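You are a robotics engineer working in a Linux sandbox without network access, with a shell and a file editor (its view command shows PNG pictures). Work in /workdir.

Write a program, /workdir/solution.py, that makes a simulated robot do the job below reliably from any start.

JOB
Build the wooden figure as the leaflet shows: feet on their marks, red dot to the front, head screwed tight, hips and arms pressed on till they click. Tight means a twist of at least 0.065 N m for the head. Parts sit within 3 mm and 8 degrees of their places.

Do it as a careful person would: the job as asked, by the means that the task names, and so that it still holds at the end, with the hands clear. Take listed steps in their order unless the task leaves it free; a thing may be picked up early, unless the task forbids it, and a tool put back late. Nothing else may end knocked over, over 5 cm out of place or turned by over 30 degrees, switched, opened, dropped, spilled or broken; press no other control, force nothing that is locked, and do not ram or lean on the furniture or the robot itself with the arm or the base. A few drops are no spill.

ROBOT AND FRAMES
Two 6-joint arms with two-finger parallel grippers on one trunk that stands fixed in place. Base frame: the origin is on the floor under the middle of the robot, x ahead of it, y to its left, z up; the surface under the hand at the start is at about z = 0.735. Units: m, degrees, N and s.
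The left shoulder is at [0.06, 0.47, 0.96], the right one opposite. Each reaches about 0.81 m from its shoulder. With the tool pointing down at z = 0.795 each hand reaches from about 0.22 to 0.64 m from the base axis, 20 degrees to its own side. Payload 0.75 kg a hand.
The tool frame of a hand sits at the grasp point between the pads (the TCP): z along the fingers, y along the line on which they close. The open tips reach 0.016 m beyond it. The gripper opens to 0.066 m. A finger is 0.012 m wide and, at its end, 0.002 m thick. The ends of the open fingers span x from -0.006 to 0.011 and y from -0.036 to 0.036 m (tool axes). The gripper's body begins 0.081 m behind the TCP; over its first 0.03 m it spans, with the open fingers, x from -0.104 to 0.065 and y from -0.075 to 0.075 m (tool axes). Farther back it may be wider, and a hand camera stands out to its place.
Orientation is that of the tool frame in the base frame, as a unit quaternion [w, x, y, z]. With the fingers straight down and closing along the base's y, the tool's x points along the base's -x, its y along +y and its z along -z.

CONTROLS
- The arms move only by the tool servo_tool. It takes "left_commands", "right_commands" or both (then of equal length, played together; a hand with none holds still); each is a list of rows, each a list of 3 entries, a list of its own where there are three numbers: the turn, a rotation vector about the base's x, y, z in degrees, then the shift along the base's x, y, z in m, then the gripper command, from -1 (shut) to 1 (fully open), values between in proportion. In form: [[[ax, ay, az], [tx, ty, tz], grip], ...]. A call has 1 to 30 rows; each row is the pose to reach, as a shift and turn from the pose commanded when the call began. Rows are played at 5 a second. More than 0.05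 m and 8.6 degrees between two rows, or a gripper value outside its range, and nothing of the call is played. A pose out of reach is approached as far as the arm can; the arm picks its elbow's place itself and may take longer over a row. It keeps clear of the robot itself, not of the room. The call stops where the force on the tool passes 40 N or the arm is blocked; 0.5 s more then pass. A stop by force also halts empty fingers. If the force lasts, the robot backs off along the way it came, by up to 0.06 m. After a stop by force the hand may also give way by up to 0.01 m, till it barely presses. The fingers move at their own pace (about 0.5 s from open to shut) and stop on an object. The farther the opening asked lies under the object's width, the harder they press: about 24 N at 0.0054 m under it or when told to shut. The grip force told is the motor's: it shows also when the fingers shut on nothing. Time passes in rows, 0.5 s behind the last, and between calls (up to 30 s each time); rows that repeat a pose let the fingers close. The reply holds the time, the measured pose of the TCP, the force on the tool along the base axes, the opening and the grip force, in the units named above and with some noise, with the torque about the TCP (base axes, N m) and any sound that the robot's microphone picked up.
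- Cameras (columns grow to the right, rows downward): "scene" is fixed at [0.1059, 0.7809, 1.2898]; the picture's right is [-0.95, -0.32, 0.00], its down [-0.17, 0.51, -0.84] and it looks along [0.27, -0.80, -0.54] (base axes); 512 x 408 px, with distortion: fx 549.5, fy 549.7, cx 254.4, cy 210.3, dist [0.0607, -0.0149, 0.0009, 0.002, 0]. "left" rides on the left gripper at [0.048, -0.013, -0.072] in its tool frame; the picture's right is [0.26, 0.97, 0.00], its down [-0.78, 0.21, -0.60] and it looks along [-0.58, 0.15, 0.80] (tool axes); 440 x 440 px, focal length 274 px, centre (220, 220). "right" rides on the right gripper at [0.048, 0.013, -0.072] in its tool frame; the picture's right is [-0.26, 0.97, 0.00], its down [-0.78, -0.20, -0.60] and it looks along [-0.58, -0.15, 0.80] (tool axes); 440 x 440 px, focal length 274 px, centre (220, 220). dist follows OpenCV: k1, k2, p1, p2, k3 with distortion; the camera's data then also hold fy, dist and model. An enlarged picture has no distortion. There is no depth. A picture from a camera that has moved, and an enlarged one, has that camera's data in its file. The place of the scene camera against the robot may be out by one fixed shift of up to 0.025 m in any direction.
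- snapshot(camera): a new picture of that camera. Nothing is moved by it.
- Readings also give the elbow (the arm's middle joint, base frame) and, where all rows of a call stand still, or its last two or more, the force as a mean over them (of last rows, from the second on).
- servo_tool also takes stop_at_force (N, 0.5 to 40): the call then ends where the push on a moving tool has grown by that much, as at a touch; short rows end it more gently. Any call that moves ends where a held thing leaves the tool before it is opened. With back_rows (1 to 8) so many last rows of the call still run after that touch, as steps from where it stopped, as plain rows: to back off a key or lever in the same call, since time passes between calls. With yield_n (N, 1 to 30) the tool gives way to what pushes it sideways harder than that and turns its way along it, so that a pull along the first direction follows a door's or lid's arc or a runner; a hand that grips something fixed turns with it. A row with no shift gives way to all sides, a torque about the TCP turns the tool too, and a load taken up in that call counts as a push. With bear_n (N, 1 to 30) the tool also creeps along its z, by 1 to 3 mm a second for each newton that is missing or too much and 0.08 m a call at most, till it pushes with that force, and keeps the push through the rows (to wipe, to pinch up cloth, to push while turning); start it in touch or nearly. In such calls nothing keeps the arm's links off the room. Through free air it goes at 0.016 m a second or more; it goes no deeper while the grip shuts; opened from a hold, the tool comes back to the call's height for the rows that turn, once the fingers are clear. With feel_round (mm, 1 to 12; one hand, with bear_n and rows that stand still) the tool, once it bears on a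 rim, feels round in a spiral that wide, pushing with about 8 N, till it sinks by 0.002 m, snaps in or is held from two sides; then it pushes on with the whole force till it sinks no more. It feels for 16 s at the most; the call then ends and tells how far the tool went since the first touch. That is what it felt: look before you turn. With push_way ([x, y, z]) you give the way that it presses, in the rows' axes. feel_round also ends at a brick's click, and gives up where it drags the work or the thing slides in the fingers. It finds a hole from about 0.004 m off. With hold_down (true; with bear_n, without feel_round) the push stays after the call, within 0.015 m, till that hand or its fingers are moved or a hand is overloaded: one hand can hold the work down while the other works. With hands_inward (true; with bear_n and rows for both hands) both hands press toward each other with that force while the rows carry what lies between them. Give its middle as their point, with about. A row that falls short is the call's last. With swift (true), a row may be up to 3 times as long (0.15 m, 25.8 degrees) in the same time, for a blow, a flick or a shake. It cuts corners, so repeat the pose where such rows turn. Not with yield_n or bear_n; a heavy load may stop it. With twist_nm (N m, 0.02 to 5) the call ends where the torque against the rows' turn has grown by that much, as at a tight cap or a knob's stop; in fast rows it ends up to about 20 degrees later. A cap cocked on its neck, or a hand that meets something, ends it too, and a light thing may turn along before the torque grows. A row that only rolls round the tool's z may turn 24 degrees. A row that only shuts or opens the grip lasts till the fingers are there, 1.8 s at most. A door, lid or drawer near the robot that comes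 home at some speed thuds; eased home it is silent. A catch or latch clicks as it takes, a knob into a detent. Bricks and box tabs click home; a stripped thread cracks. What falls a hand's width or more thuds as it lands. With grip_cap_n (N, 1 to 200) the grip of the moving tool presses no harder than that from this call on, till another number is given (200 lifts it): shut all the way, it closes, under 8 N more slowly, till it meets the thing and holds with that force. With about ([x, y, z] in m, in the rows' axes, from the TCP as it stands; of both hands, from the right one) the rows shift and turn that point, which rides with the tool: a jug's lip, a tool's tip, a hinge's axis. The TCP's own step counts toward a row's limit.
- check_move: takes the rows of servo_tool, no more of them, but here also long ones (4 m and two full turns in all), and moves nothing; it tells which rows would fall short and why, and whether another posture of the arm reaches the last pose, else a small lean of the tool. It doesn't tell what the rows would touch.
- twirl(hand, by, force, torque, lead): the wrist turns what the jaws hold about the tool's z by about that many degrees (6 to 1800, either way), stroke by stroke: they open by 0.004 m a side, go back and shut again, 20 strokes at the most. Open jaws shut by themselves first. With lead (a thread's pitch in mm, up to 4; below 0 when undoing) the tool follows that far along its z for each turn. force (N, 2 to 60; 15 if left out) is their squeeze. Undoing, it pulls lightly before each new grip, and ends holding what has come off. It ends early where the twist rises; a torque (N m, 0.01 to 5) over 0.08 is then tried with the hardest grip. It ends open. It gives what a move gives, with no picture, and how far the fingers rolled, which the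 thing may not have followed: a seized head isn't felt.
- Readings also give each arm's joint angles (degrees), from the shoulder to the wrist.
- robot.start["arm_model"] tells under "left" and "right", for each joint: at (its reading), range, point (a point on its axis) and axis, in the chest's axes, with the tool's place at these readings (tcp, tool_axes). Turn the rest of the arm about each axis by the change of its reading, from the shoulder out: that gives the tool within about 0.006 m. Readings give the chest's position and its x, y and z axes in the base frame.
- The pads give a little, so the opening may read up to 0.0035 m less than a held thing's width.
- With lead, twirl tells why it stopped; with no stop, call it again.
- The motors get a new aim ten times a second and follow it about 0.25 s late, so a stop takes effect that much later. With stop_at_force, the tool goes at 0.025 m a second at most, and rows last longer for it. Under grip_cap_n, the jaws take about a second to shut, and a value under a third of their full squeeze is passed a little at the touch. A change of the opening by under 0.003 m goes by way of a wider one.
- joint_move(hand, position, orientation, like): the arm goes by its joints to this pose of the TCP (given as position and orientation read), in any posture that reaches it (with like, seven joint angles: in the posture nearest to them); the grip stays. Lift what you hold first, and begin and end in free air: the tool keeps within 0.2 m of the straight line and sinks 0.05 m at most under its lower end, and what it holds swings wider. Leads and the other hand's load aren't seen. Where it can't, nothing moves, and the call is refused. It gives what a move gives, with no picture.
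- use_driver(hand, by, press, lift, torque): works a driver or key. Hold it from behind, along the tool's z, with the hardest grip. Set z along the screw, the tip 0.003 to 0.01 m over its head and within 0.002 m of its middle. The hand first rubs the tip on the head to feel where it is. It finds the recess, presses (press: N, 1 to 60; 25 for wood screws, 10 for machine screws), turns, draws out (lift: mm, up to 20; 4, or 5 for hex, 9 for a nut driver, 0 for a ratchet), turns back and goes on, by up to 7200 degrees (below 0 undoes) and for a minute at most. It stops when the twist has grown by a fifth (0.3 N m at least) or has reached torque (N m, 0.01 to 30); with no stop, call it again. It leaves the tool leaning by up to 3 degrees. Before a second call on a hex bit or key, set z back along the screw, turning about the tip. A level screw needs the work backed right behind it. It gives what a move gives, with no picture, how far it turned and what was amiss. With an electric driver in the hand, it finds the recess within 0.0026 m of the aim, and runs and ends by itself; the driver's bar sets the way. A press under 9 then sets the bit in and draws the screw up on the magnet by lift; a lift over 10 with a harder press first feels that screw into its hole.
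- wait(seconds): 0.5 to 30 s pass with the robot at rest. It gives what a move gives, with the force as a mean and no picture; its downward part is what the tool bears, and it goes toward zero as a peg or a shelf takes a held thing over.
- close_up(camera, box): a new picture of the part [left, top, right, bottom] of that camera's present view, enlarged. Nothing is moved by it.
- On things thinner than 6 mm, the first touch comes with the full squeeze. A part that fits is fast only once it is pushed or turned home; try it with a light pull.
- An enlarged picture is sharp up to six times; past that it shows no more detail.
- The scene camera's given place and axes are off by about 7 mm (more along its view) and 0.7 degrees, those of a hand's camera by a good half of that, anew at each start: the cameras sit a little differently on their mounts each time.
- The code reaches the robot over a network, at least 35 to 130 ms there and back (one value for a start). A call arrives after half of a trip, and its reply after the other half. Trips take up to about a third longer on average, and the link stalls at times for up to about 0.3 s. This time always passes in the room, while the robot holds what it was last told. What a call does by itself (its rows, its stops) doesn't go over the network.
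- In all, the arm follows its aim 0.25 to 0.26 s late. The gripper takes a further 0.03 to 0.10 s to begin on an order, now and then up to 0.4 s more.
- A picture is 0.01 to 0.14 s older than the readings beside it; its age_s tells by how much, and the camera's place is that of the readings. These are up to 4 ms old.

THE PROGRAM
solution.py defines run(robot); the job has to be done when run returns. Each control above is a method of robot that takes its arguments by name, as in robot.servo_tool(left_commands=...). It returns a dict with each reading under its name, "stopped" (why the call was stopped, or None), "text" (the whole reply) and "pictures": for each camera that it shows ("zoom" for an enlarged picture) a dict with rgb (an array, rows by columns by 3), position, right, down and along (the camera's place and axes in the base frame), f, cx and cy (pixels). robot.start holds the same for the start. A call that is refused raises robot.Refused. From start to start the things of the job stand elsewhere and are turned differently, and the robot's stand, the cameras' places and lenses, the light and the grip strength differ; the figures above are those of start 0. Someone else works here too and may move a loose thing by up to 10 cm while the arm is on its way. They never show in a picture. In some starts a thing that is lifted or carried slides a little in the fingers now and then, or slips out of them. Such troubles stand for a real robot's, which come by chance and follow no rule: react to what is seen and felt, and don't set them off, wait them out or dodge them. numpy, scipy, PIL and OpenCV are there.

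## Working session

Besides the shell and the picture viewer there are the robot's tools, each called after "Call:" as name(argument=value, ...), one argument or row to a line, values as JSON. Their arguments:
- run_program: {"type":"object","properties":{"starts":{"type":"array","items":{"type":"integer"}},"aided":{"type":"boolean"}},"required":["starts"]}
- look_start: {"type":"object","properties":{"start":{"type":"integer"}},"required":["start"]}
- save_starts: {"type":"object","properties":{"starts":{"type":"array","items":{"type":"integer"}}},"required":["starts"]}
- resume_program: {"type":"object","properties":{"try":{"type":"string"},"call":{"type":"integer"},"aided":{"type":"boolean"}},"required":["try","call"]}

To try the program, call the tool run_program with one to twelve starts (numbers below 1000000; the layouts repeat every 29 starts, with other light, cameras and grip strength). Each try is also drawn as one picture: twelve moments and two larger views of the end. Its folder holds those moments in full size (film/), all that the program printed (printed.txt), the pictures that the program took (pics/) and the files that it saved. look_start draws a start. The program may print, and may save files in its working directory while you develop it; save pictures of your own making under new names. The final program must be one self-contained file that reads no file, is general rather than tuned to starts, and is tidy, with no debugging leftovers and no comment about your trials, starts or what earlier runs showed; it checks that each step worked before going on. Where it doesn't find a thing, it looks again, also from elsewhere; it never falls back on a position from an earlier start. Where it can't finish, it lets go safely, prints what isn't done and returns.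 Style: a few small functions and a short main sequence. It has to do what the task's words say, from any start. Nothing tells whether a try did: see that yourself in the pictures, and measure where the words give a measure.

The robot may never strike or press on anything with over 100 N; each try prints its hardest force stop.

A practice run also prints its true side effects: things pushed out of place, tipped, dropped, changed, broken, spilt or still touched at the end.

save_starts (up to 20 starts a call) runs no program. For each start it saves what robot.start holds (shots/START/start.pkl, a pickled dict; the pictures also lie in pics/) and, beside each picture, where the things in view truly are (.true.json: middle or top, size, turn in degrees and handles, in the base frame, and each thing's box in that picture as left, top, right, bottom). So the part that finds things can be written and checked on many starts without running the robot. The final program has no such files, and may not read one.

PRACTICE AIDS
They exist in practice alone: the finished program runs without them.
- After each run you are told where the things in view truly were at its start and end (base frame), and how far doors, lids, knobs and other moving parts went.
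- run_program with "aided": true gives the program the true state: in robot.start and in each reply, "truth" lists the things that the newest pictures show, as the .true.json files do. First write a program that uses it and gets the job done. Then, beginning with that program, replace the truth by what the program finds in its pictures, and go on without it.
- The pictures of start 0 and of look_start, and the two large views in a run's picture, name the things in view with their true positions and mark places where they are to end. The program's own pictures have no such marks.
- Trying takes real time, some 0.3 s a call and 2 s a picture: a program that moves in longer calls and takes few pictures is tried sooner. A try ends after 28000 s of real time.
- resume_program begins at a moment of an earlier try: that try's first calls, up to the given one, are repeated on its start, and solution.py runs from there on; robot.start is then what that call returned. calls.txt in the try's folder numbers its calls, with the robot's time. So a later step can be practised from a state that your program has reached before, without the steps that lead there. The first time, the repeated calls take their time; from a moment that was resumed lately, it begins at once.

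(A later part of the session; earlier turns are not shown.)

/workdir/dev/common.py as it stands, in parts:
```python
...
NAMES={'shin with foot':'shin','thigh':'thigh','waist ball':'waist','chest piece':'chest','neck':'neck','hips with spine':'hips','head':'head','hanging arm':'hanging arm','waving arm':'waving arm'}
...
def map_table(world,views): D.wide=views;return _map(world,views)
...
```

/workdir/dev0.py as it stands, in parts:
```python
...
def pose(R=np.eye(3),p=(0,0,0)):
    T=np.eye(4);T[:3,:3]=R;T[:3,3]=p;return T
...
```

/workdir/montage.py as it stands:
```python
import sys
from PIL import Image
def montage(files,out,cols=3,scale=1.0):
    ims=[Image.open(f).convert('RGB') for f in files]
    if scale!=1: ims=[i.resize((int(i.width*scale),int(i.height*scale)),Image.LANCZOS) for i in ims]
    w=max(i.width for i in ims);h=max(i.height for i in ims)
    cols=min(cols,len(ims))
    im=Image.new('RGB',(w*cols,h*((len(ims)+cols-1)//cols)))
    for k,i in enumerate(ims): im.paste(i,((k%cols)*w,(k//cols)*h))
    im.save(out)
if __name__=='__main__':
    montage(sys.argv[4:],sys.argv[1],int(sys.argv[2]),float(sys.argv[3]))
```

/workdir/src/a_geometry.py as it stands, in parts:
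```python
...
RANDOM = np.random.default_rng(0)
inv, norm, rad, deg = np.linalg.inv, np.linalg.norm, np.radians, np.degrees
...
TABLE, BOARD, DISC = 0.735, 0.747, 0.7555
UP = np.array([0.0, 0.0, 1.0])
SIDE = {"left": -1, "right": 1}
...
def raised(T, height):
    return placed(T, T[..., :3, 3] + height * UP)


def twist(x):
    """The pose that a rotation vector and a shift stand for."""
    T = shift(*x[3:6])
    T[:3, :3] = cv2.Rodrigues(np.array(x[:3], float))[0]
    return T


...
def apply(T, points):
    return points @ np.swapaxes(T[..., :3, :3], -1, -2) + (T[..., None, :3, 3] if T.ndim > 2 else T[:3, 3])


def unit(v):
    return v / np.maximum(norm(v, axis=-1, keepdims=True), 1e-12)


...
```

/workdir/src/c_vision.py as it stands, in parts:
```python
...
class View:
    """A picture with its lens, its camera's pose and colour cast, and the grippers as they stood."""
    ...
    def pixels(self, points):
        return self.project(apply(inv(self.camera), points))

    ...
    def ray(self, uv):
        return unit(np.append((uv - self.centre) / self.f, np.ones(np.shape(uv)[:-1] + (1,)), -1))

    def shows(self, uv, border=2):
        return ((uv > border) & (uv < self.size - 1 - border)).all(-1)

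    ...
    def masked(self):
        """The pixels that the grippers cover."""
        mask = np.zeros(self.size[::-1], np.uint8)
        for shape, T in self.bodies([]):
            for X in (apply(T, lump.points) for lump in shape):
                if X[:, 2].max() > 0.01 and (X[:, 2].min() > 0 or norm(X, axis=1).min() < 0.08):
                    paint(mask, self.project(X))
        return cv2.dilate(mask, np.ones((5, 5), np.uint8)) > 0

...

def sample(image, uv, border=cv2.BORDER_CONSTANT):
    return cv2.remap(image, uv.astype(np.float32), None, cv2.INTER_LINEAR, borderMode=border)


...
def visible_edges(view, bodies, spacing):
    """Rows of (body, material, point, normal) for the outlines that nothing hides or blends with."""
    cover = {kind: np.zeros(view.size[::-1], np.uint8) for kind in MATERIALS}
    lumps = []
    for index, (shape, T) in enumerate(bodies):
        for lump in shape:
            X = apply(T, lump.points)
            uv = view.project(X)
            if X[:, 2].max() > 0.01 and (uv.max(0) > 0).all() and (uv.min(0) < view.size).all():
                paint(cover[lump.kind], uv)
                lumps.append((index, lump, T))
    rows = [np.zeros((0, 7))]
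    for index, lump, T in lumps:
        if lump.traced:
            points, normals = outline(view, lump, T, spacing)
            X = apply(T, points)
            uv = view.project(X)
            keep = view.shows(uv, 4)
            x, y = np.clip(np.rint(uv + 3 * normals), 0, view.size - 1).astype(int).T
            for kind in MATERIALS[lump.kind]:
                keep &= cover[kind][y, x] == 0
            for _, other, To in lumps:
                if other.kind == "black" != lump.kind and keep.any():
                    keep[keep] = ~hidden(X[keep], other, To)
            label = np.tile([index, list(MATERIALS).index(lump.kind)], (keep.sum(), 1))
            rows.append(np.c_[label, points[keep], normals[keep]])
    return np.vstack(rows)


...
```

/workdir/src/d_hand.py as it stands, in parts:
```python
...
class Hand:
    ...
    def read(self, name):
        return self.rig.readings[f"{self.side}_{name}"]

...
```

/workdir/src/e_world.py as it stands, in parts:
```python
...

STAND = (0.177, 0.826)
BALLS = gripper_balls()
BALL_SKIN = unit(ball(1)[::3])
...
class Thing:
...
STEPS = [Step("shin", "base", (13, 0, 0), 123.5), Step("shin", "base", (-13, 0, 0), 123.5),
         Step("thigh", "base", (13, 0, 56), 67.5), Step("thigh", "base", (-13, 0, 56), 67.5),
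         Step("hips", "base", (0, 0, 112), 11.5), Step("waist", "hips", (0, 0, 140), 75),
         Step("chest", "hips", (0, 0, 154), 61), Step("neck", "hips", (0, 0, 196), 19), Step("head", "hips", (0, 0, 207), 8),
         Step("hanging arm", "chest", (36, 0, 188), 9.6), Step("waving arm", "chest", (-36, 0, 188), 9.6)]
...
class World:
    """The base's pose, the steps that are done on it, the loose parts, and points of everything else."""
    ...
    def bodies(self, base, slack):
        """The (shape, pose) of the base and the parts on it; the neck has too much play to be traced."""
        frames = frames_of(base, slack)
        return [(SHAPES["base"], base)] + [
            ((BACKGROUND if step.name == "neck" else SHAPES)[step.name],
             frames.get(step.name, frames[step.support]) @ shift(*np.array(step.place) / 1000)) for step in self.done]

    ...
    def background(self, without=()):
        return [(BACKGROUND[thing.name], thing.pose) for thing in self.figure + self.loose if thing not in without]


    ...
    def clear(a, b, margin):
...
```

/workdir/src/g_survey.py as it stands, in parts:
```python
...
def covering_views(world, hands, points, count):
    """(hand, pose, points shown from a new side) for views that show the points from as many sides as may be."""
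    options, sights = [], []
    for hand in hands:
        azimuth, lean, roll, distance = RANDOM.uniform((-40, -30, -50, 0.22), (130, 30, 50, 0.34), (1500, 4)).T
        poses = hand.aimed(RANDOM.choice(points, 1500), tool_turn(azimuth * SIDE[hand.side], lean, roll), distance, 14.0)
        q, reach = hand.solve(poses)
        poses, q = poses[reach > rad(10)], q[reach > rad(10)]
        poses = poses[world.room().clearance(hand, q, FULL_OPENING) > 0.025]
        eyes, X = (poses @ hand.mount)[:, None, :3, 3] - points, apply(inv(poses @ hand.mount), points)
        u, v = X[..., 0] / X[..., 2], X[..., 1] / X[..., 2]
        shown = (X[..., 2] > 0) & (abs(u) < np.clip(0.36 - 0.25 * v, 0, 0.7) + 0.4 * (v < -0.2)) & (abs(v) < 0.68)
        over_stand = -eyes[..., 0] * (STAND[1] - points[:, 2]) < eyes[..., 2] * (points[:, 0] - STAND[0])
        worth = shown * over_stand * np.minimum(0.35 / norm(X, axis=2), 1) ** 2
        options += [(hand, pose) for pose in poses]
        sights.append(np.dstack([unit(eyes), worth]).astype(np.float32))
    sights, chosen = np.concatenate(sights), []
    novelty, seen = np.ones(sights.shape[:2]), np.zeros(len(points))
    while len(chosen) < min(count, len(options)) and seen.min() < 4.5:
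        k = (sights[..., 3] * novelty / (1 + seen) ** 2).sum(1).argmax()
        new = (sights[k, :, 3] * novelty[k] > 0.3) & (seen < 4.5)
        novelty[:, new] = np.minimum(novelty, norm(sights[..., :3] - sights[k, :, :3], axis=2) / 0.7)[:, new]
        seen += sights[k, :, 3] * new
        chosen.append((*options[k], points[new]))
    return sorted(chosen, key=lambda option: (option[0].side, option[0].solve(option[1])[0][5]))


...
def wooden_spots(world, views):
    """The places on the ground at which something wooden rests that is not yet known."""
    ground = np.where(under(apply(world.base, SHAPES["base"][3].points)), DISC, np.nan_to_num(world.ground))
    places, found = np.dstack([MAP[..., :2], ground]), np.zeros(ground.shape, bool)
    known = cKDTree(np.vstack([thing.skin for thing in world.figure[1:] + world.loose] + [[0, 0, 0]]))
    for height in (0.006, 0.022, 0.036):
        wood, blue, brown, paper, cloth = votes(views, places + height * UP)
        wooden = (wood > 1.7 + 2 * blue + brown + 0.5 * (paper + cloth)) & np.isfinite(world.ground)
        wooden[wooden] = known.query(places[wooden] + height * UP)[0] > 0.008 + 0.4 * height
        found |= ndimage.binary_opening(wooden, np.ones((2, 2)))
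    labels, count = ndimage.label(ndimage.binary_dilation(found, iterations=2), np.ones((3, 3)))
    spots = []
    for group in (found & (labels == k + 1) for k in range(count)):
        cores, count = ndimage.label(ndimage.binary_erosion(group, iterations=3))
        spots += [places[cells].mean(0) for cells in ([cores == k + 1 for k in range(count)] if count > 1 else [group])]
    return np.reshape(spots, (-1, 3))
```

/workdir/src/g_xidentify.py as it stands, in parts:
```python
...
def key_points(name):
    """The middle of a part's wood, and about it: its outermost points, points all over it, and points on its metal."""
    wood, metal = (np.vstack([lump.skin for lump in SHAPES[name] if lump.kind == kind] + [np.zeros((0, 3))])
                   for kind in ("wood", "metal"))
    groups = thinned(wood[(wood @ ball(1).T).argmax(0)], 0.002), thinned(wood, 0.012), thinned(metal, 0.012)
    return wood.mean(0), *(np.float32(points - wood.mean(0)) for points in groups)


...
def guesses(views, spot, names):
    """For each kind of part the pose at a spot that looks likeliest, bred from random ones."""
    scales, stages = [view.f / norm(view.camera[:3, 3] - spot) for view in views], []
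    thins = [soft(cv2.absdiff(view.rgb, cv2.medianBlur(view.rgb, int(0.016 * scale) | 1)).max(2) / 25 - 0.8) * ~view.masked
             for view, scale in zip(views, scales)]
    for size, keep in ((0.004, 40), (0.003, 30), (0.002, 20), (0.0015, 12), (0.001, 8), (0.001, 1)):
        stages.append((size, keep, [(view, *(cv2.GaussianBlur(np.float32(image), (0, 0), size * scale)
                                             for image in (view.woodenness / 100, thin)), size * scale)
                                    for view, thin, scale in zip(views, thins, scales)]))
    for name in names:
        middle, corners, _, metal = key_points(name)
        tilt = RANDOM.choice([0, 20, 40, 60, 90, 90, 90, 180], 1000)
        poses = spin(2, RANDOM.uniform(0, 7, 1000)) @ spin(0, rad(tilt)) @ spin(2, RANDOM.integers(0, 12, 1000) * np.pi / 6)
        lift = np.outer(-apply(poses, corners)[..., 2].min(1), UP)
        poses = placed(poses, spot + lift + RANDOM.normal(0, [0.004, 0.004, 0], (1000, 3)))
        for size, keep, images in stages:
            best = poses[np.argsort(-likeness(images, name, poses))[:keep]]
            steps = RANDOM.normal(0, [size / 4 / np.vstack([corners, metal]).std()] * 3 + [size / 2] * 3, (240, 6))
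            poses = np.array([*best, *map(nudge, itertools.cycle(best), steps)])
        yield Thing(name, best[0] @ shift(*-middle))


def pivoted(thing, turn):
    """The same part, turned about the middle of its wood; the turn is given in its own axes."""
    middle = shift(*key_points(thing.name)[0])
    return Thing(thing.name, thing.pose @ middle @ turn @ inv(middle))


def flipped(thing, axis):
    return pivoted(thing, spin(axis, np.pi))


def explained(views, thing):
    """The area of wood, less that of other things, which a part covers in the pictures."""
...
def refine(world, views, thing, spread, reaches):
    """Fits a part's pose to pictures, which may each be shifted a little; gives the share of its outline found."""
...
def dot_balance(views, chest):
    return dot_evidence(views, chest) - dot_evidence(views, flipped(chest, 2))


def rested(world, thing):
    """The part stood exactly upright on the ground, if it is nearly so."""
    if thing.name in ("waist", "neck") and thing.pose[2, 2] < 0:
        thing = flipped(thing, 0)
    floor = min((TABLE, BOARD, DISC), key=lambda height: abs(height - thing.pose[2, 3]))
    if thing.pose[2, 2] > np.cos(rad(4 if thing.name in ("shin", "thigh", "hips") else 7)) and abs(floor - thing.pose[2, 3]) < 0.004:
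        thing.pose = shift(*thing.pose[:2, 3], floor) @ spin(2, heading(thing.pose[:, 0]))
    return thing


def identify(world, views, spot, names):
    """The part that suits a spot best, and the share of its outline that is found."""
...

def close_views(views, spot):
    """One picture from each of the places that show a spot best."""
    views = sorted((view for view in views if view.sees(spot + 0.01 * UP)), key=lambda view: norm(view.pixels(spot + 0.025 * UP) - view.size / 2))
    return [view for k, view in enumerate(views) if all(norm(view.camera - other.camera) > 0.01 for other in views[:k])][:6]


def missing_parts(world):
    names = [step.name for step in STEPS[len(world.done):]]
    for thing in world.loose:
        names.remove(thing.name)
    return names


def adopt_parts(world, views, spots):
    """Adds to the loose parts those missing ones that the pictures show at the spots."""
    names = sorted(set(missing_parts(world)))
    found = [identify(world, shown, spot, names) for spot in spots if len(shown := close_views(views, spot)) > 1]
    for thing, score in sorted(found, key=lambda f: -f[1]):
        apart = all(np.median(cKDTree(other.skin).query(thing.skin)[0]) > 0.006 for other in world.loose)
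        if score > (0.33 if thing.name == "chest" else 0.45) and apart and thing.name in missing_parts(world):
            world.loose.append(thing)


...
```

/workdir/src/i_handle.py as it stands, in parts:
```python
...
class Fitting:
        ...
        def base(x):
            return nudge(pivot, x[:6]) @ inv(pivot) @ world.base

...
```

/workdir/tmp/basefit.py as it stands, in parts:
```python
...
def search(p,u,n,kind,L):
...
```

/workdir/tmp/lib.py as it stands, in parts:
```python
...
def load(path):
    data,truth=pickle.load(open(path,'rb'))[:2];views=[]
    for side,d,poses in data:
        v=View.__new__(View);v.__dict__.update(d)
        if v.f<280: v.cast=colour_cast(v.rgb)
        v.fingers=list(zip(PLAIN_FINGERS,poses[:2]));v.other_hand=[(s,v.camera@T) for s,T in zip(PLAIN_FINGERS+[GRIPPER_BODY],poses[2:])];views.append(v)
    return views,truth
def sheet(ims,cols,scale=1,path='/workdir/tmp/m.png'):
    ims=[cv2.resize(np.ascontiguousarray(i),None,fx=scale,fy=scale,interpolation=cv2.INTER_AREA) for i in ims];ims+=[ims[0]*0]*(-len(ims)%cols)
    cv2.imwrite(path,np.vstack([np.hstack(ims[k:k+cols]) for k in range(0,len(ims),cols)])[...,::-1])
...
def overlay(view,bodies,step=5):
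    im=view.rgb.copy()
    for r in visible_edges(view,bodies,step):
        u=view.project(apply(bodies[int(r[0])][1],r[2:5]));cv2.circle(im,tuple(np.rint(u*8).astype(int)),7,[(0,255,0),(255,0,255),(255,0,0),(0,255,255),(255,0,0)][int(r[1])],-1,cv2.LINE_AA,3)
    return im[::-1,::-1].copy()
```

```bash
cd /workdir; cat > tmp/chk.py <<'E'
import sys,re,glob
for d in sorted(glob.glob(f'/workdir/runs/{sys.argv[1]}_start*')):
    L=open(d+'/log.txt').read().split('\n');print('==',d.split('/')[-1])
    for i,l in enumerate(L):
        m=re.search(r'check OK (\S+( arm)?) miss (\[.*?\]) TRUE (.*)',l)
        if m and (m[1][:3] in sys.argv[2].split(',')):
            k=m[1][:3];print('  ',k,L[i-1].split('measure')[1][:12],m[3],re.search('hips.*',L[i-1])[0],'|',' '.join(re.findall(k+r'\(.*?\)',m[4])))
        if 'END' in l: print('   END',' '.join(re.findall(r'(?:shi|hip|che|han|wav|hea)\(.*?\)',l)))
E
python3 tmp/chk.py 021 shi,hip,che,han,wav
```

```text
== 021_start0
   shi  [0.72 0.85] [-0.39  0.07 -2.   -0.47 -0.08 -0.06] hips [0. 0. 0.] chest [0. 0. 0.] | shi(13,9,28 y-3 t0)
   shi  [0.72 0.57] [ 0.14  0.51 -1.06  0.53  0.24  0.04] hips [0. 0. 0.] chest [0. 0. 0.] | shi(-12,9,28 y-2 t0) shi(13,9,28 y-2 t0)
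   hip  [0.87 0.71] [-0.02 -0.02 -0.1  -0.36  0.08  0.35] hips [0. 0. 0.] chest [0. 0. 0.] | hip(0,0,164 y-177 t0)
   che  [0.53 0.64] [ 0.27  0.06  0.52 -0.37  0.22 -0.24] hips [-0.01  0.02  0.31] chest [0. 0. 0.] | che(0,0,175 y3 t0)
   han  [0.77 0.7 ] [-0.92 -0.28 -1.33  0.22  0.06 -0.36] hips [-0.02  0.02  0.18] chest [-0.   -0.08  0.95] | han(47,0,144 y-1 t0)
   wav  [0.76 0.71] [ 0.24  0.09 -0.54  0.05  0.13 -0.22] hips [-0.06 -0.05 -0.05] chest [ 0.07 -0.05  1.06] | wav(-71,-5,210 y3 t0)
   END shi(-13,8,28 y-2 t0) shi(12,9,28 y-2 t0) che(-0,-1,175 y3 t0) hip(0,-0,164 y-177 t0) hea(0,-0,224 y61 t0) han(48,1,144 y-1 t0) wav(-71,-5,210 y3 t0)
== 021_start13
   shi  [0.75 0.91] [-0.48  0.33 -1.41  0.12  0.43 -0.08] hips [0. 0. 0.] chest [0. 0. 0.] | shi(13,10,28 y0 t0)
   shi  [0.7  0.79] [-0.28 -0.23  2.92  0.23  0.25 -0.1 ] hips [0. 0. 0.] chest [0. 0. 0.] | shi(14,9,28 y0 t0) shi(-12,9,28 y2 t0)
   hip  [0.89 0.87] [-0.06 -0.32 -0.22 -0.3  -0.44  0.32] hips [0. 0. 0.] chest [0. 0. 0.] | hip(0,0,164 y-180 t0)
   che  [0.57 0.73] [-0.3   0.16  0.29 -0.43  0.25 -0.41] hips [ 0.05 -0.04  0.27] chest [0. 0. 0.] | che(0,0,175 y0 t0)
   han  [0.69 0.68] [-1.37 -0.43  0.14  0.18 -0.18  0.37] hips [-0.03  0.02 -0.25] chest [-0.07  0.07 -0.16] | han(48,-3,144 y-4 t0)
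   wav  [0.63 0.6 ] [ 0.05  0.18  0.35 -0.46 -1.39  0.14] hips [ 0.   -0.05 -0.24] chest [-0.02 -0.05 -2.42] | wav(-71,2,210 y-2 t0)
   END shi(14,9,28 y-1 t0) shi(-13,9,28 y2 t0) che(0,0,175 y-2 t0) hip(0,0,164 y-180 t0) hea(0,0,224 y139 t0) han(48,-3,144 y-5 t0) wav(-71,2,210 y-2 t0)
== 021_start2
   shi  [0.77 0.89] [ 0.02  0.58 -0.5  -0.37  0.57 -0.19] hips [0. 0. 0.] chest [0. 0. 0.] | shi(13,9,28 y1 t0)
   shi  [0.7 0.8] m [-0.33 -0.4  -0.11 -0.22 -0.72 -0.09] hips [0. 0. 0.] chest [0. 0. 0.] | shi(13,10,28 y1 t0) shi(-14,8,28 y2 t0)
   hip  [0.82 0.78] [-0.08  0.24 -1.27  0.44  0.13  0.25] hips [0. 0. 0.] chest [0. 0. 0.] | hip(-0,0,164 y-180 t0)
   che  [0.51 0.77] [-0.48 -0.69 -0.64  1.03 -0.26 -0.64] hips [-0.01 -0.18 -0.66] chest [0. 0. 0.] | che(-0,0,175 y-2 t0)
   han  [0.77 0.7 ] [ 0.52  0.04 -0.24  1.17  0.83 -0.15] hips [ 0.02 -0.03 -0.57] chest [ 0.06  0.1  -0.54] | han(48,-1,144 y1 t0)
   wav  [0.6  0.67] [-1.17  0.1   0.71 -0.01  0.21 -0.25] hips [-0.06  0.11 -0.28] chest [-0.01 -0.06 -0.97] | wav(-71,0,210 y0 t0)
   END shi(12,9,28 y1 t0) shi(-14,8,28 y2 t0) che(0,0,175 y-1 t0) hip(0,0,164 y-180 t0) hea(0,0,224 y-84 t0) han(48,-1,144 y2 t0) wav(-71,0,210 y0 t0)
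== 021_start20
   shi  [0.66 0.94] [-0.38  0.61 -1.06 -0.11  0.49  0.39] hips [0. 0. 0.] chest [0. 0. 0.] | shi(14,9,28 y0 t0)
   shi  [0.75 0.7 ] [-0.36 -0.13 -0.74 -0.52 -0.08  0.12] hips [0. 0. 0.] chest [0. 0. 0.] | shi(-13,8,28 y-1 t0) shi(14,9,28 y1 t0)
   hip  [0.84 0.75] [-0.   -0.04 -0.27  0.12  0.06 -0.68] hips [0. 0. 0.] chest [0. 0. 0.] | hip(0,0,164 y0 t0)
   che  [0.53 0.75] [-0.13  0.39 -0.49  0.25 -0.03 -0.15] hips [ 0.13  0.   -0.11] chest [0. 0. 0.] | che(1,-0,175 y0 t0)
   han  [0.79 0.82] [-0.87 -0.19  0.    0.32  0.29  0.27] hips [0.06 0.1  0.15] chest [-0.03  0.08 -1.29] | han(48,-1,144 y-4 t0)
   wav  [0.79 0.68] [-0.67  0.24 -0.98 -0.01  0.18 -0.18] hips [-0.01  0.14 -0.27] chest [ 0.04 -0.15  0.26] | wav(-71,2,210 y-2 t0)
   END shi(-14,9,28 y-2 t0) shi(13,10,28 y0 t0) che(0,0,175 y0 t0) hip(0,0,164 y0 t0) hea(0,0,224 y151 t0) han(48,-1,144 y-4 t0) wav(-71,2,210 y-2 t0)
== 021_start7
   shi  [0.71 0.85] [-0.32  0.54 -0.64  0.12  0.36  0.14] hips [0. 0. 0.] chest [0. 0. 0.] | shi(13,9,28 y1 t0)
   shi  [0.69 0.71] [-0.23 -0.12  0.6  -0.84  0.36  0.15] hips [0. 0. 0.] chest [0. 0. 0.] | shi(-13,9,28 y-1 t0) shi(13,10,28 y1 t0)
   hip  [0.77 0.57] [-0.04  0.16 -0.4   0.26 -0.    0.49] hips [0. 0. 0.] chest [0. 0. 0.] | hip(0,0,164 y-180 t0)
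   che  [0.51 0.83] [-0.36  0.13 -0.02  0.35  0.35  0.18] hips [ 0.04 -0.13 -0.25] chest [0. 0. 0.] | che(0,1,175 y1 t0)
   han  [0.81 0.63] [-0.42  0.06 -0.3   0.51 -0.34 -0.01] hips [ 0.03 -0.09 -0.08] chest [-0.05  0.12  0.96] | han(47,0,144 y-2 t0)
   wav  [0.69 0.67] [-0.09  0.32  0.29 -0.16 -0.77  0.16] hips [ 0.02  0.03 -0.25] chest [-0.04 -0.11  0.37] | wav(-71,-1,210 y0 t0)
   END shi(-13,9,28 y0 t0) shi(13,10,28 y1 t0) che(0,0,175 y0 t0) hip(0,0,164 y-180 t0) hea(0,0,224 y-164 t0) han(47,0,144 y-2 t0) wav(-71,-1,210 y0 t0)
== 021_start9
   shi  [0.78 0.84] [-0.38  0.58  0.43 -0.29 -0.66 -0.26] hips [0. 0. 0.] chest [0. 0. 0.] | shi(13,8,28 y-1 t0)
   shi  [0.76 0.78] [-0.24  0.21 -2.03 -0.13 -0.46  0.59] hips [0. 0. 0.] chest [0. 0. 0.] | shi(13,8,28 y-1 t0) shi(-12,9,28 y-2 t0)
   hip  [0.81 0.76] [ 0.7   0.13 -0.43  0.51 -0.29 -0.59] hips [0. 0. 0.] chest [0. 0. 0.] | hip(0,0,164 y179 t0)
   che  [0.57 0.88] [-0.57 -0.52 -0.29  0.51 -0.34 -0.94] hips [ 0.07 -0.19 -0.06] chest [0. 0. 0.] | che(1,-0,175 y-1 t0)
   han  [0.84 0.71] [ 0.65 -0.27 -0.93 -0.08  0.19  0.27] hips [ 0.01  0.05 -0.15] chest [ 0.06  0.14 -0.93] | han(47,-1,144 y-1 t0)
   wav  [0.82 0.72] [0.44 0.36 1.5  0.01 0.12 0.35] hips [-0.08 -0.04 -0.52] chest [-0.08 -0.01  0.44] | wav(-71,2,210 y0 t0)
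   END shi(12,9,28 y-1 t0) shi(-13,9,28 y-2 t0) che(-1,0,175 y-2 t0) hip(0,-0,164 y179 t0) hea(0,-0,224 y130 t0) han(47,-1,144 y-1 t0) wav(-71,2,210 y0 t0)
```

```bash
cd /workdir; ls runs/021_start2/dbg | grep -E "^050[0-9]"; ls runs/021_start0/dbg | grep -E "^047"; python3 montage.py tmp/m.png 2 1 runs/021_start2/dbg/0504_*  runs/021_start0/dbg/0477_*
```

```text
0504_058_neck.jpg
0470_054_chest.jpg
0477_055_find.jpg
```

View /workdir/tmp/m.png

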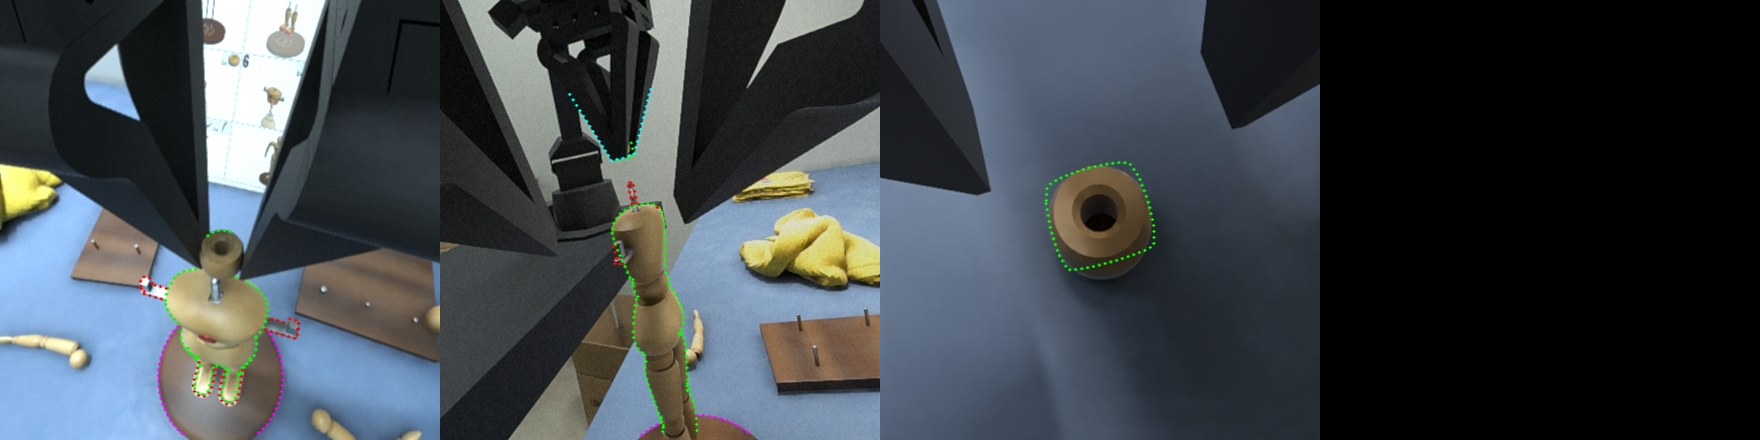

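```bash
cd /workdir; ls runs/021_start0/survey*; cat > tmp/t11.py <<'E'
exec(open('/workdir/tmp/lib.py').read())
path=sys.argv[1];V,truth=load(path);w=World();_,_,w.base,n=pickle.load(open(path,'rb'));w.done=STEPS[:n]
wide=[v for v in V if v.f<280];close=[v for v in V if v.f>=280]
map_table(w,wide);S=wooden_spots(w,wide);print(np.round(S*1000))
t=[t for t in truth if t['name']==sys.argv[2]][0];c=np.array(t['centre']);print(t)
for s in S[norm(S[:,:2]-c[:2],axis=1)<.06]:
    shown=close_views(close,s);print('spot',s*1000,len(shown))
    for rep in range(3):
        g,sc=identify(w,shown,s,sorted(set(missing_parts(w))));print(g.name,round(sc,2),g.middle*1000,deg(np.arccos(g.pose[2,2])))
    sheet([overlay(v,v.bodies([(g.shape,g.pose)]+w.background())) for v in shown],3,1)
E
python3 tmp/t11.py runs/021_start0/survey_0593.pkl "waving arm"
```

```text
runs/021_start0/survey_0152.pkl
runs/021_start0/survey_0593.pkl
runs/021_start0/survey_0647.pkl
runs/021_start0/survey_0714.pkl
runs/021_start0/survey_0792.pkl
runs/021_start0/survey_0887.pkl
runs/021_start0/survey_0943.pkl
runs/021_start0/survey_1027.pkl
runs/021_start0/survey_1102.pkl
runs/021_start0/survey_1195.pkl
runs/021_start0/survey_1249.pkl
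runs/021_start0/survey_1313.pkl
runs/021_start0/survey_1385.pkl
[[ 184. -136.  735.]
 [ 252.    3.  735.]
 [ 255.    6.  735.]
 [ 258.    9.  735.]
 [ 279. -106.  735.]
 [ 302.  260.  735.]
 [ 376.  -88.  747.]
 [ 711.  356.  735.]
 [ 722.  411.  735.]]
{'name': 'waving arm', 'centre': [0.247, -0.027, 0.742], 'size': [0.087, 0.017, 0.058], 'yaw': -138.0, 'tilt': 89, 'foot_top_z': [0.73, 0.754]}
spot [252.   3. 735.] 5
neck 0.4 [261.67  12.66 745.61] 28.732765481356836
head 0.14 [254.95   5.87 738.52] 107.8695169020345
waving arm 0.15 [246.91   8.69 758.38] 19.00762918371044
spot [255.   6. 735.] 5
neck 0.38 [261.83  12.98 744.92] 58.04361812281962
waving arm 0.14 [268.37  -4.89 743.71] 83.25575350866346
neck 0.39 [261.51  12.51 745.42] 56.092067018528304
spot [258.   9. 735.] 5
hanging arm 0.18 [258.78  -0.22 743.41] 98.92208060122303
neck 0.39 [261.91  12.77 745.08] 73.66504464051489
neck 0.43 [261.36  12.76 745.32] 64.84862760443443
```

View /workdir/tmp/m.png

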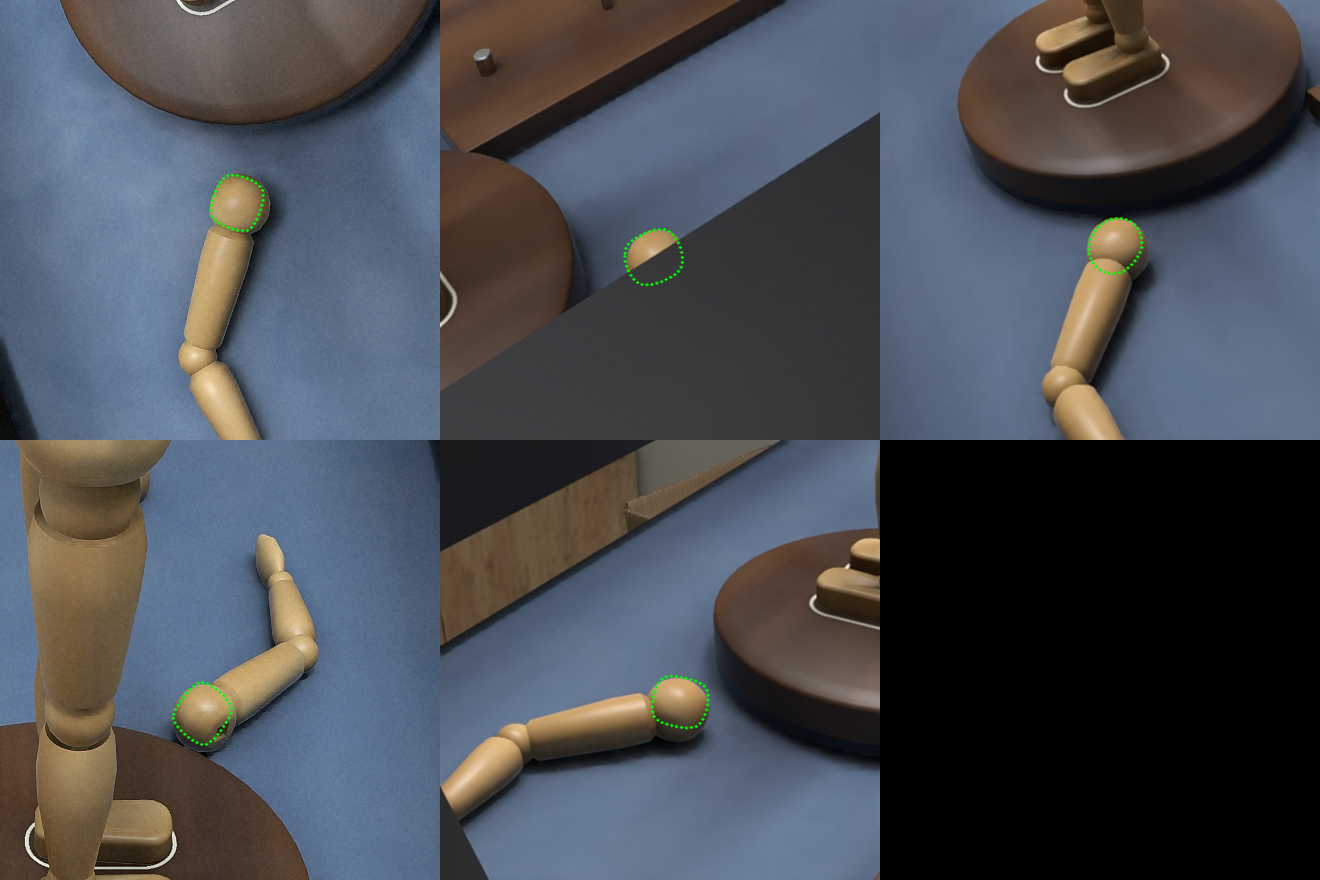

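```bash
cd /workdir; cat > tmp/yaw.py <<'E'
import pickle,glob,sys,numpy as np
for d in sorted(glob.glob(f'/workdir/runs/{sys.argv[1]}_start*')):
    o=[]
    for f in sorted(glob.glob(d+'/ck_*')):
        st=pickle.load(open(f,'rb'));B=st['world']['base']
        if B is None or not('step' in f or 'clear' in f): continue
        t=[t for t in st['readings'].get('truth') or [] if t['name']=='figure base']
        o.append(f"{f.split('_')[-1][-6:-4]}:{np.degrees(np.arctan2(B[1,0],B[0,0]))-180:.1f}"+(f"/{t[0]['yaw']:.0f}({(B[0,3]-t[0]['centre'][0])*1e3:.0f},{(B[1,3]-t[0]['centre'][1])*1e3:.0f})" if t else ''))
    print(d[-8:],' '.join(o))
E
python3 tmp/yaw.py 021; grep -E "roll|measure|CHECK" runs/021_start0/log.txt | awk -F'[][ ]' '$2>=1441 && $2<=1560' | cut -c1-170
```

```text
1_start0 p0:-90.0/-90(2,-1) p1:-91.0/-90(2,-1) p2:-90.3/-89(3,-1) p3:-89.9/-89(3,-1) p4:-88.7/-88(2,-1) p5:-85.8/-88(3,-1) p6:-85.8/-88(2,-2) p7:-85.7/-88(2,-1) ar:-85.7/-88(2,-1) ar:-87.9/-88(2,-1) ar:-88.2/-88(2,-1) p7:-88.3/-88(2,-2) p8:-86.6/-88(2,-1) p9:-86.5/-88(2,-1) 10:-87.0/-88(3,-1) ar:-86.3/-88(3,0)
_start13 ar:-185.5/174(6,-30) ar:-186.5/175(68,8) p0:-90.0/-90(0,-0) p1:-87.7/-88(2,-0) p2:-90.6/-92(2,-0) p3:-86.6/-86(2,-1) p4:-85.4/-86(2,-1) p5:-86.4/-86(2,0) p6:-86.1/-86(2,-1) p7:-86.1/-86(2,-1) p8:-86.0/-86(2,0) p9:-86.2/-87(2,0) 10:-87.9/-87(2,-1) ar:-87.2/-87(2,1)
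1_start2 p0:-90.0/-90(2,3) p1:-89.2/-89(2,3) p2:-88.8/-89(1,2) p3:-87.7/-89(1,3) p4:-87.0/-88(1,3) p5:-86.6/-88(2,3) p6:-87.2/-88(2,3) p7:-88.2/-88(2,3) ar:-87.6/-88(2,4) p7:-87.0/-88(1,3) p8:-88.1/-88(3,3) p9:-87.8/-89(0,3) 10:-88.6/-89(3,2) ar:-89.0/-89(4,2)
_start20 p0:-81.4/-81(2,-3) p1:-81.4/-81(2,-2) p2:-80.7/-81(2,-2) p3:-80.9/-81(2,-2) p4:-80.8/-81(2,-2) p5:-80.6/-81(2,-3) p6:-80.7/-81(2,-3) p7:-80.9/-81(1,-3) p8:-80.9/-81(3,-2) p9:-80.4/-80(2,-2) 10:-80.0/-80(3,-3) ar:-80.2/-79(2,-3)
1_start7 p0:-90.0/-90(3,-1) p1:-90.1/-90(3,-1) p2:-88.3/-88(2,-0) p3:-88.3/-88(2,-1) p4:-88.6/-88(2,-1) p5:-89.2/-89(2,-1) p6:-88.8/-89(2,-2) p7:-89.0/-89(2,-2) p8:-89.1/-89(2,-1) p9:-88.7/-89(2,-1) 10:-89.8/-89(2,-2) ar:-90.2/-89(3,-2)
1_start9 p0:-90.0/-90(-9,1) p1:-89.4/-90(-7,2) p2:-87.2/-86(-7,2) p3:-87.6/-88(-7,2) p4:-87.4/-87(-8,2) p5:-87.2/-87(-7,3) p6:-87.9/-87(-8,2) p7:-88.3/-87(-8,3) p8:-88.5/-87(-8,3) p9:-87.3/-86(-7,2) 10:-87.3/-86(-8,1) ar:-87.8/-86(-7,0)
[1441 1779s cpu224] measure [0.82 0.58] miss [-0.25  0.19 -0.   -0.18  0.3   0.56] hips [ 0.01 -0.04  0.32] chest [ 0.01 -0.06  0.9 ]
[1441 1779s cpu224] CHECKPOINT step8 1441
[1489 1855s cpu231] measure [0.69 0.78] miss [ 0.01  0.94 -0.    1.11 -0.6  23.86] hips [-0.11  0.02  0.08] chest [-0.05  0.01  0.44]
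[1491 1855s cpu231] measure [0.62 0.72] miss [-0.14  0.39  0.    0.62 -0.89 24.74] hips [-0.1  -0.02  0.53] chest [-0.03  0.01  0.43]
[1494 1856s cpu231] measure [0.61 0.63] miss [-0.72  0.62  0.   -0.47 -0.73 14.77] hips [-0.12 -0.01  0.56] chest [-0.03  0.03  0.34]
[1499 1860s cpu231] measure [0.53 0.62] miss [-0.47  0.14  0.   -0.23 -0.81  4.44] hips [-0.13 -0.03  0.36] chest [-0.05 -0.    0.63]
[1509 1882s cpu231] roll 314 q6 160 z 0.9910 M [-0.09, -0.29, 0.01]
[1515 1896s cpu231] roll 309 q6 159 z 0.9920 M [0.17, -0.11, 0.02]
[1521 1909s cpu231] roll 310 q6 160 z 0.9890 M [-0.05, -0.17, 0.05]
[1525 1920s cpu232] roll 310 q6 159 z 0.9871 M [-0.16, -0.04, 0.07]
[1530 1932s cpu232] roll 310 q6 160 z 0.9901 M [0.14, -0.05, 0.04]
[1535 1945s cpu232] roll 310 q6 160 z 0.9885 M [0.04, -0.07, 0.0]
[1539 1957s cpu232] roll 310 q6 159 z 0.9884 M [0.1, -0.09, 0.09]
[1543 1965s cpu232]     servo_tool {'twist_nm': 0.11} stopped in row 3 (left hand): the torque grew by the amount asked; the commanded pose is now the measured one stoppe
[1543 1965s cpu232] roll 310 q6 -125 z 0.9889 M [-0.09, 0.04, -0.12]
[1547 1970s cpu232]     servo_tool {'twist_nm': 0.11} stopped in row 3 (left hand): the torque grew by the amount asked; the commanded pose is now the measured one stoppe
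[1547 1970s cpu232] roll 40 q6 -148 z 0.9889 M [-0.12, 0.08, -0.12]
[1555 1984s cpu232] measure [0.72 0.58] miss [-1.81  0.33  0.   -0.15 -0.37 -0.23] hips [ 0.04 -0.03  0.12] chest [-0.01 -0.    1.02]
[1555 1984s cpu232] CHECKPOINT step9 1555
```

```bash
cd /workdir; python3 - <<'E'
import re
def sub(path,a,b,n=1):
    s=open(path).read();assert s.count(a)>=1,(path,a);open(path,'w').write(s.replace(a,b) if n==0 else s.replace(a,b,n))
# slab mask
sub('src/a_geometry.py','UP = np.array','STAND = (0.177, 0.826)\nUP = np.array')
sub('src/e_world.py','STAND = (0.177, 0.826)\n','')
sub('src/c_vision.py','''        """The pixels that the grippers cover."""
        mask = np.zeros(self.size[::-1], np.uint8)
''','''        """The pixels that the grippers or the robot's stand cover."""
        rays = self.ray(np.dstack(np.meshgrid(*map(np.arange, self.size)))) @ self.camera[:3, :3].T
        mask = np.uint8(behind_stand(self.camera[:3, 3], rays))
''')
sub('src/c_vision.py','''def sample(image''','''def behind_stand(eye, rays):
    """Which rays from an eye meet the top of the robot's stand."""
    return (rays[..., 2] < 0) & (rays[..., 0] * (eye[..., 2] - STAND[1]) < -rays[..., 2] * (STAND[0] - eye[..., 0]))


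def sample(image''')
sub('src/c_vision.py','''            keep = view.shows(uv, 4)
''','''            keep = view.shows(uv, 4)
            keep &= ~behind_stand(view.camera[:3, 3], X @ view.camera[:3, :3].T) | (lump.kind == "black")
''')
sub('src/g_survey.py','''        over_stand = -eyes[..., 0] * (STAND[1] - points[:, 2]) < eyes[..., 2] * (points[:, 0] - STAND[0])
        worth = shown * over_stand * np''','''        worth = shown * ~behind_stand(eyes + points, -eyes) * np''')
sub('src/g_survey.py','''        spots += [places[cells].mean(0) for cells in ([cores == k + 1 for k in range(count)] if count > 1 else [group])]
''','''        for cells in [group] + [cores == k + 1 for k in range(count if count > 1 else 0)]:
            if all(norm(places[cells].mean(0) - spot) > 0.008 for spot in spots):
                spots.append(places[cells].mean(0))
''')
s=open('src/g_xidentify.py').read()
a=s.index('def rested(');b=s.index('def close_views(')
s=s[:a]+'''def rested(thing, down):
    """The part as it rests on the ground, on the face that bears it best of those that look about that way."""
    middle = key_points(thing.name)[0]
    faces = ConvexHull(np.vstack([lump.points for lump in thing.shape]) - middle).equations
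    *normal, depth = faces[np.where(faces[:, :3] @ down > np.cos(rad(15)), faces[:, 3], -1).argmax()]
    axis = np.cross(normal, -thing.pose[2, :3])
    thing = pivoted(thing, twist(np.r_[unit(axis) * np.arctan2(norm(axis), -thing.pose[2, :3] @ normal), 0, 0, 0]))
    lowest = apply(thing.pose, middle)[2] + depth
    return Thing(thing.name, raised(thing.pose, min((floor - lowest for floor in (TABLE, BOARD, DISC)), key=abs)))


def identify(world, views, spot, names):
    """The part that suits a spot best, and the share of its outline that is found."""
    found, reaches = {}, [0.006, 0.004, 0.003, 0.002, 0.001, 0.0007]

    def trial(thing):
        if max(found.values(), default=0) < 0.68:
            found[thing] = refine(world, views, thing, [0.15] * 3 + [0.004] * 3, reaches)

    for guess in sorted(guesses(views, spot, names), key=lambda thing: -explained(views, thing))[:3]:
        for axis in {"head": [0], "thigh": [0], "hips": [0], "chest": [0, 1]}.get(guess.name, []):
            trial(flipped(guess, axis))
        trial(guess)
    for _ in range(10 * (max(found.values()) > 0.15)):
        thing = max(found, key=found.get)
        trial(pivoted(thing, twist(np.r_[RANDOM.normal(0, 0.011 / np.ptp(thing.skin, axis=0).max(), 3), 0, 0, 0])))
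    best = max(found, key=found.get)
    for down, bonus in [(-best.pose[2, :3], 0.08)] + [(-UP, 0.12)] * (best.name in ("neck", "waist")):
        thing = rested(best, down)
        found[thing] = refine(world, views, thing, [1e-5, 1e-5, 0.1, 0.004, 0.004, 1e-6], reaches[2:]) + bonus
    thing, score = max(found.items(), key=lambda item: item[1])
    if thing.name == "chest":
        evidence = dot_balance(views, thing)
        return thing if evidence > 0 else flipped(thing, 2), score * (abs(evidence) > 0.6)
    return thing, score


'''+s[b:]
s=s.replace('if score > (0.33 if thing.name == "chest" else 0.45)','if score > (0.38 if thing.name == "chest" else 0.5)')
open('src/g_xidentify.py','w').write(s)
E
cat > tmp/t12.py <<'E'
exec(open('/workdir/tmp/lib.py').read())
import time
_id=identify;SC={}
def identify(*a):
    r=_id(*a);SC[r[0]]=r[1];return r
for path in sys.argv[1:]:
    V,truth=load(path);w=World();P=pickle.load(open(path,'rb'));w.base=P[2];w.done=STEPS[:P[3]] if len(P)>3 else []
    wide=[v for v in V if v.f<280];close=[v for v in V if v.f>=280];t=time.time();o=[];n=[];SC.clear()
    parts=[t for t in truth if t['name'] in NAMES];C=np.array([t['centre'] for t in parts])[:,:2]
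    for k in (11,60,60):
        if missing_parts(w): map_table(w,wide[:k]);S=wooden_spots(w,wide[:k]);adopt_parts(w,close,S);n.append((len(S),len(w.loose)))
    for g in w.loose:
        d=norm(C-g.middle[:2],axis=1);j=d.argmin();ok=d[j]<.025 and NAMES[parts[j]['name']]==g.name;tl=deg(np.arccos(np.clip(g.pose[2,2],-1,1)))
        if not ok or abs(tl-parts[j]['tilt'])>1.2 or parts[j]['tilt'] not in(0,89,90): o.append(f"{g.name[:3]}{'' if ok else '!!!!'} {tl:.0f}/{parts[j]['tilt']}")
    low=sorted((round(float(SC[g]),2),g.name[:3]) for g in w.loose)[:2];rej=sorted(((round(float(s),2),g.name[:3]) for g,s in SC.items() if g not in w.loose),reverse=True)[:2]
    print(path[5:],'%.0fs'%(time.time()-t),n,', '.join(sorted(o)),'MISS',missing_parts(w),'low',low,'rej',rej,flush=True)
E
(python3 tmp/t12.py runs/020_start*/survey.pkl > tmp/a.txt 2>&1 &) ; python3 tmp/t12.py runs/021_start*/survey_01*.pkl runs/021_start0/survey_0593.pkl runs/021_start0/survey_0887.pkl runs/021_start13/survey_0366.pkl; sleep 20; cat tmp/a.txt
```

```text
021_start0/survey_0152.pkl 23s [(11, 11)] han 91/90, hip 58/58 MISS [] low [(0.6, 'che'), (0.66, 'han')] rej []
021_start13/survey_0144.pkl 27s [(11, 10), (3, 11)] han 91/90 MISS [] low [(0.49, 'che'), (0.76, 'wav')] rej [(0.3, 'thi'), (0.08, 'wav')]
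021_start2/survey_0155.pkl 25s [(11, 11)] han 91/90 MISS [] low [(0.59, 'che'), (0.63, 'han')] rej []
021_start20/survey_0179.pkl 36s [(14, 11)] han 91/90 MISS [] low [(0.55, 'che'), (0.67, 'han')] rej [(0.73, 'wav'), (0.29, 'wai')]
021_start7/survey_0153.pkl 29s [(11, 11)] han 91/90 MISS [] low [(0.58, 'che'), (0.66, 'han')] rej []
021_start9/survey_0161.pkl 23s [(12, 11)]  MISS [] low [(0.62, 'che'), (0.66, 'han')] rej [(0.14, 'han')]
021_start0/survey_0593.pkl 12s [(7, 4)] han 91/90 MISS [] low [(0.73, 'han'), (0.84, 'wav')] rej [(0.4, 'nec'), (0.4, 'nec')]
021_start0/survey_0887.pkl 11s [(6, 4)] han 84/90 MISS [] low [(0.65, 'han'), (0.8, 'wav')] rej [(0.42, 'nec'), (0.22, 'wav')]
021_start13/survey_0366.pkl 30s [(13, 10), (1, 11)] han 91/90 MISS [] low [(0.55, 'che'), (0.67, 'han')] rej [(0.75, 'shi'), (0.75, 'shi')]
020_start0/survey.pkl 22s [(11, 11)] han 91/90, hip 58/58 MISS [] low [(0.53, 'che'), (0.65, 'han')] rej []
020_start1/survey.pkl 42s [(13, 10), (4, 11)] han 91/90, thi 84/84 MISS [] low [(0.64, 'han'), (0.65, 'thi')] rej [(0.73, 'hip'), (0.71, 'wai')]
020_start13/survey.pkl 22s [(11, 11)] han 91/90 MISS [] low [(0.48, 'che'), (0.72, 'han')] rej []
020_start18/survey.pkl 26s [(11, 11)] hip 47/47 MISS [] low [(0.6, 'han'), (0.69, 'che')] rej []
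020_start21/survey.pkl 25s [(11, 11)] han 91/90 MISS [] low [(0.63, 'che'), (0.65, 'han')] rej []
020_start4/survey.pkl 22s [(12, 11)] han 91/90, shi 89/88 MISS [] low [(0.53, 'che'), (0.64, 'shi')] rej [(0.12, 'nec')]
020_start5/survey.pkl 26s [(13, 11)] che 82/81, han 91/90, hip 17/17 MISS [] low [(0.44, 'che'), (0.68, 'han')] rej [(0.25, 'nec'), (0.18, 'shi')]
020_start6/survey.pkl 31s [(13, 11)] han 91/90, shi 88/87 MISS [] low [(0.57, 'che'), (0.71, 'han')] rej [(0.31, 'thi'), (0.11, 'shi')]
```

```bash
cd /workdir; cat > tmp/t13.py <<'E'
exec(open('/workdir/tmp/lib.py').read())
name=sys.argv[1];ims=[];data=[]
for path in sys.argv[2:]:
    V,truth=load(path);w=World();P=pickle.load(open(path,'rb'));w.base=P[2]
    close=[v for v in V if v.f>=280]
    t=[t for t in truth if NAMES.get(t['name'])==name][0];s=np.array(t['centre']);s[2]=BOARD if s[2]>(.762 if name=='chest' else .75) else TABLE
    S=s+np.r_[(w.base[:2,3]-[t for t in truth if t['name']=='figure base'][0]['centre'][:2]),0]
    shown=close_views(close,S);g,sc=identify(w,shown,S,[name]);print(path,sc,g.middle*1000)
    if sc>.45: data.append((path,g.pose,[close.index(v) for v in shown]))
    for v in shown[:4]:
        u=v.pixels(g.middle);r=int(v.f*(.04 if name=='chest' else .06)/norm(v.camera[:3,3]-g.middle));k=400/(2*r)
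        z=View.__new__(View);z.__dict__.update({a:b for a,b in v.__dict__.items() if a not in('masked','layers','woodenness')})
        M=np.array([[k,0,200-k*u[0]],[0,k,200-k*u[1]]]);z.rgb=cv2.warpAffine(v.rgb,M,(400,400),flags=cv2.INTER_CUBIC);z.f=v.f*k;z.centre=M@np.r_[v.centre,1];z.size=np.array([400,400])
        ims.append(overlay(z,z.bodies([(g.shape,g.pose)]),8))
sheet(ims[:12],4);pickle.dump(data,open(f'tmp/fitdata_{name[:3]}.pkl','wb'))
E
python3 tmp/t13.py chest runs/021_start*/survey_01*.pkl runs/020_start*/survey.pkl
```

```text
runs/021_start0/survey_0152.pkl 0.5998821796759941 [437.    58.53 756.  ]
runs/021_start13/survey_0144.pkl 0.4858823529411765 [414.29  73.46 756.  ]
runs/021_start2/survey_0155.pkl 0.5900182149362477 [ 330.41 -169.19  756.  ]
runs/021_start20/survey_0179.pkl 0.5406525911708253 [522.05  68.32 756.  ]
runs/021_start7/survey_0153.pkl 0.5843103448275861 [271.31  38.34 756.  ]
runs/021_start9/survey_0161.pkl 0.6266666666666666 [ 536.72 -100.61  756.  ]
runs/020_start0/survey.pkl 0.58 [437.16  58.75 756.  ]
runs/020_start1/survey.pkl 0.6829411764705882 [464.05 -44.   768.  ]
runs/020_start13/survey.pkl 0.4858252427184466 [414.79  73.36 756.  ]
runs/020_start18/survey.pkl 0.6699390243902439 [483.22 -45.59 768.  ]
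runs/020_start21/survey.pkl 0.6342521994134896 [ 495.69 -218.72  756.  ]
runs/020_start4/survey.pkl 0.5292512479201331 [343.61  51.33 756.  ]
runs/020_start5/survey.pkl 0.48615384615384616 [512.18  30.07 749.81]
runs/020_start6/survey.pkl 0.5568310911808669 [531.56 107.39 756.  ]
```

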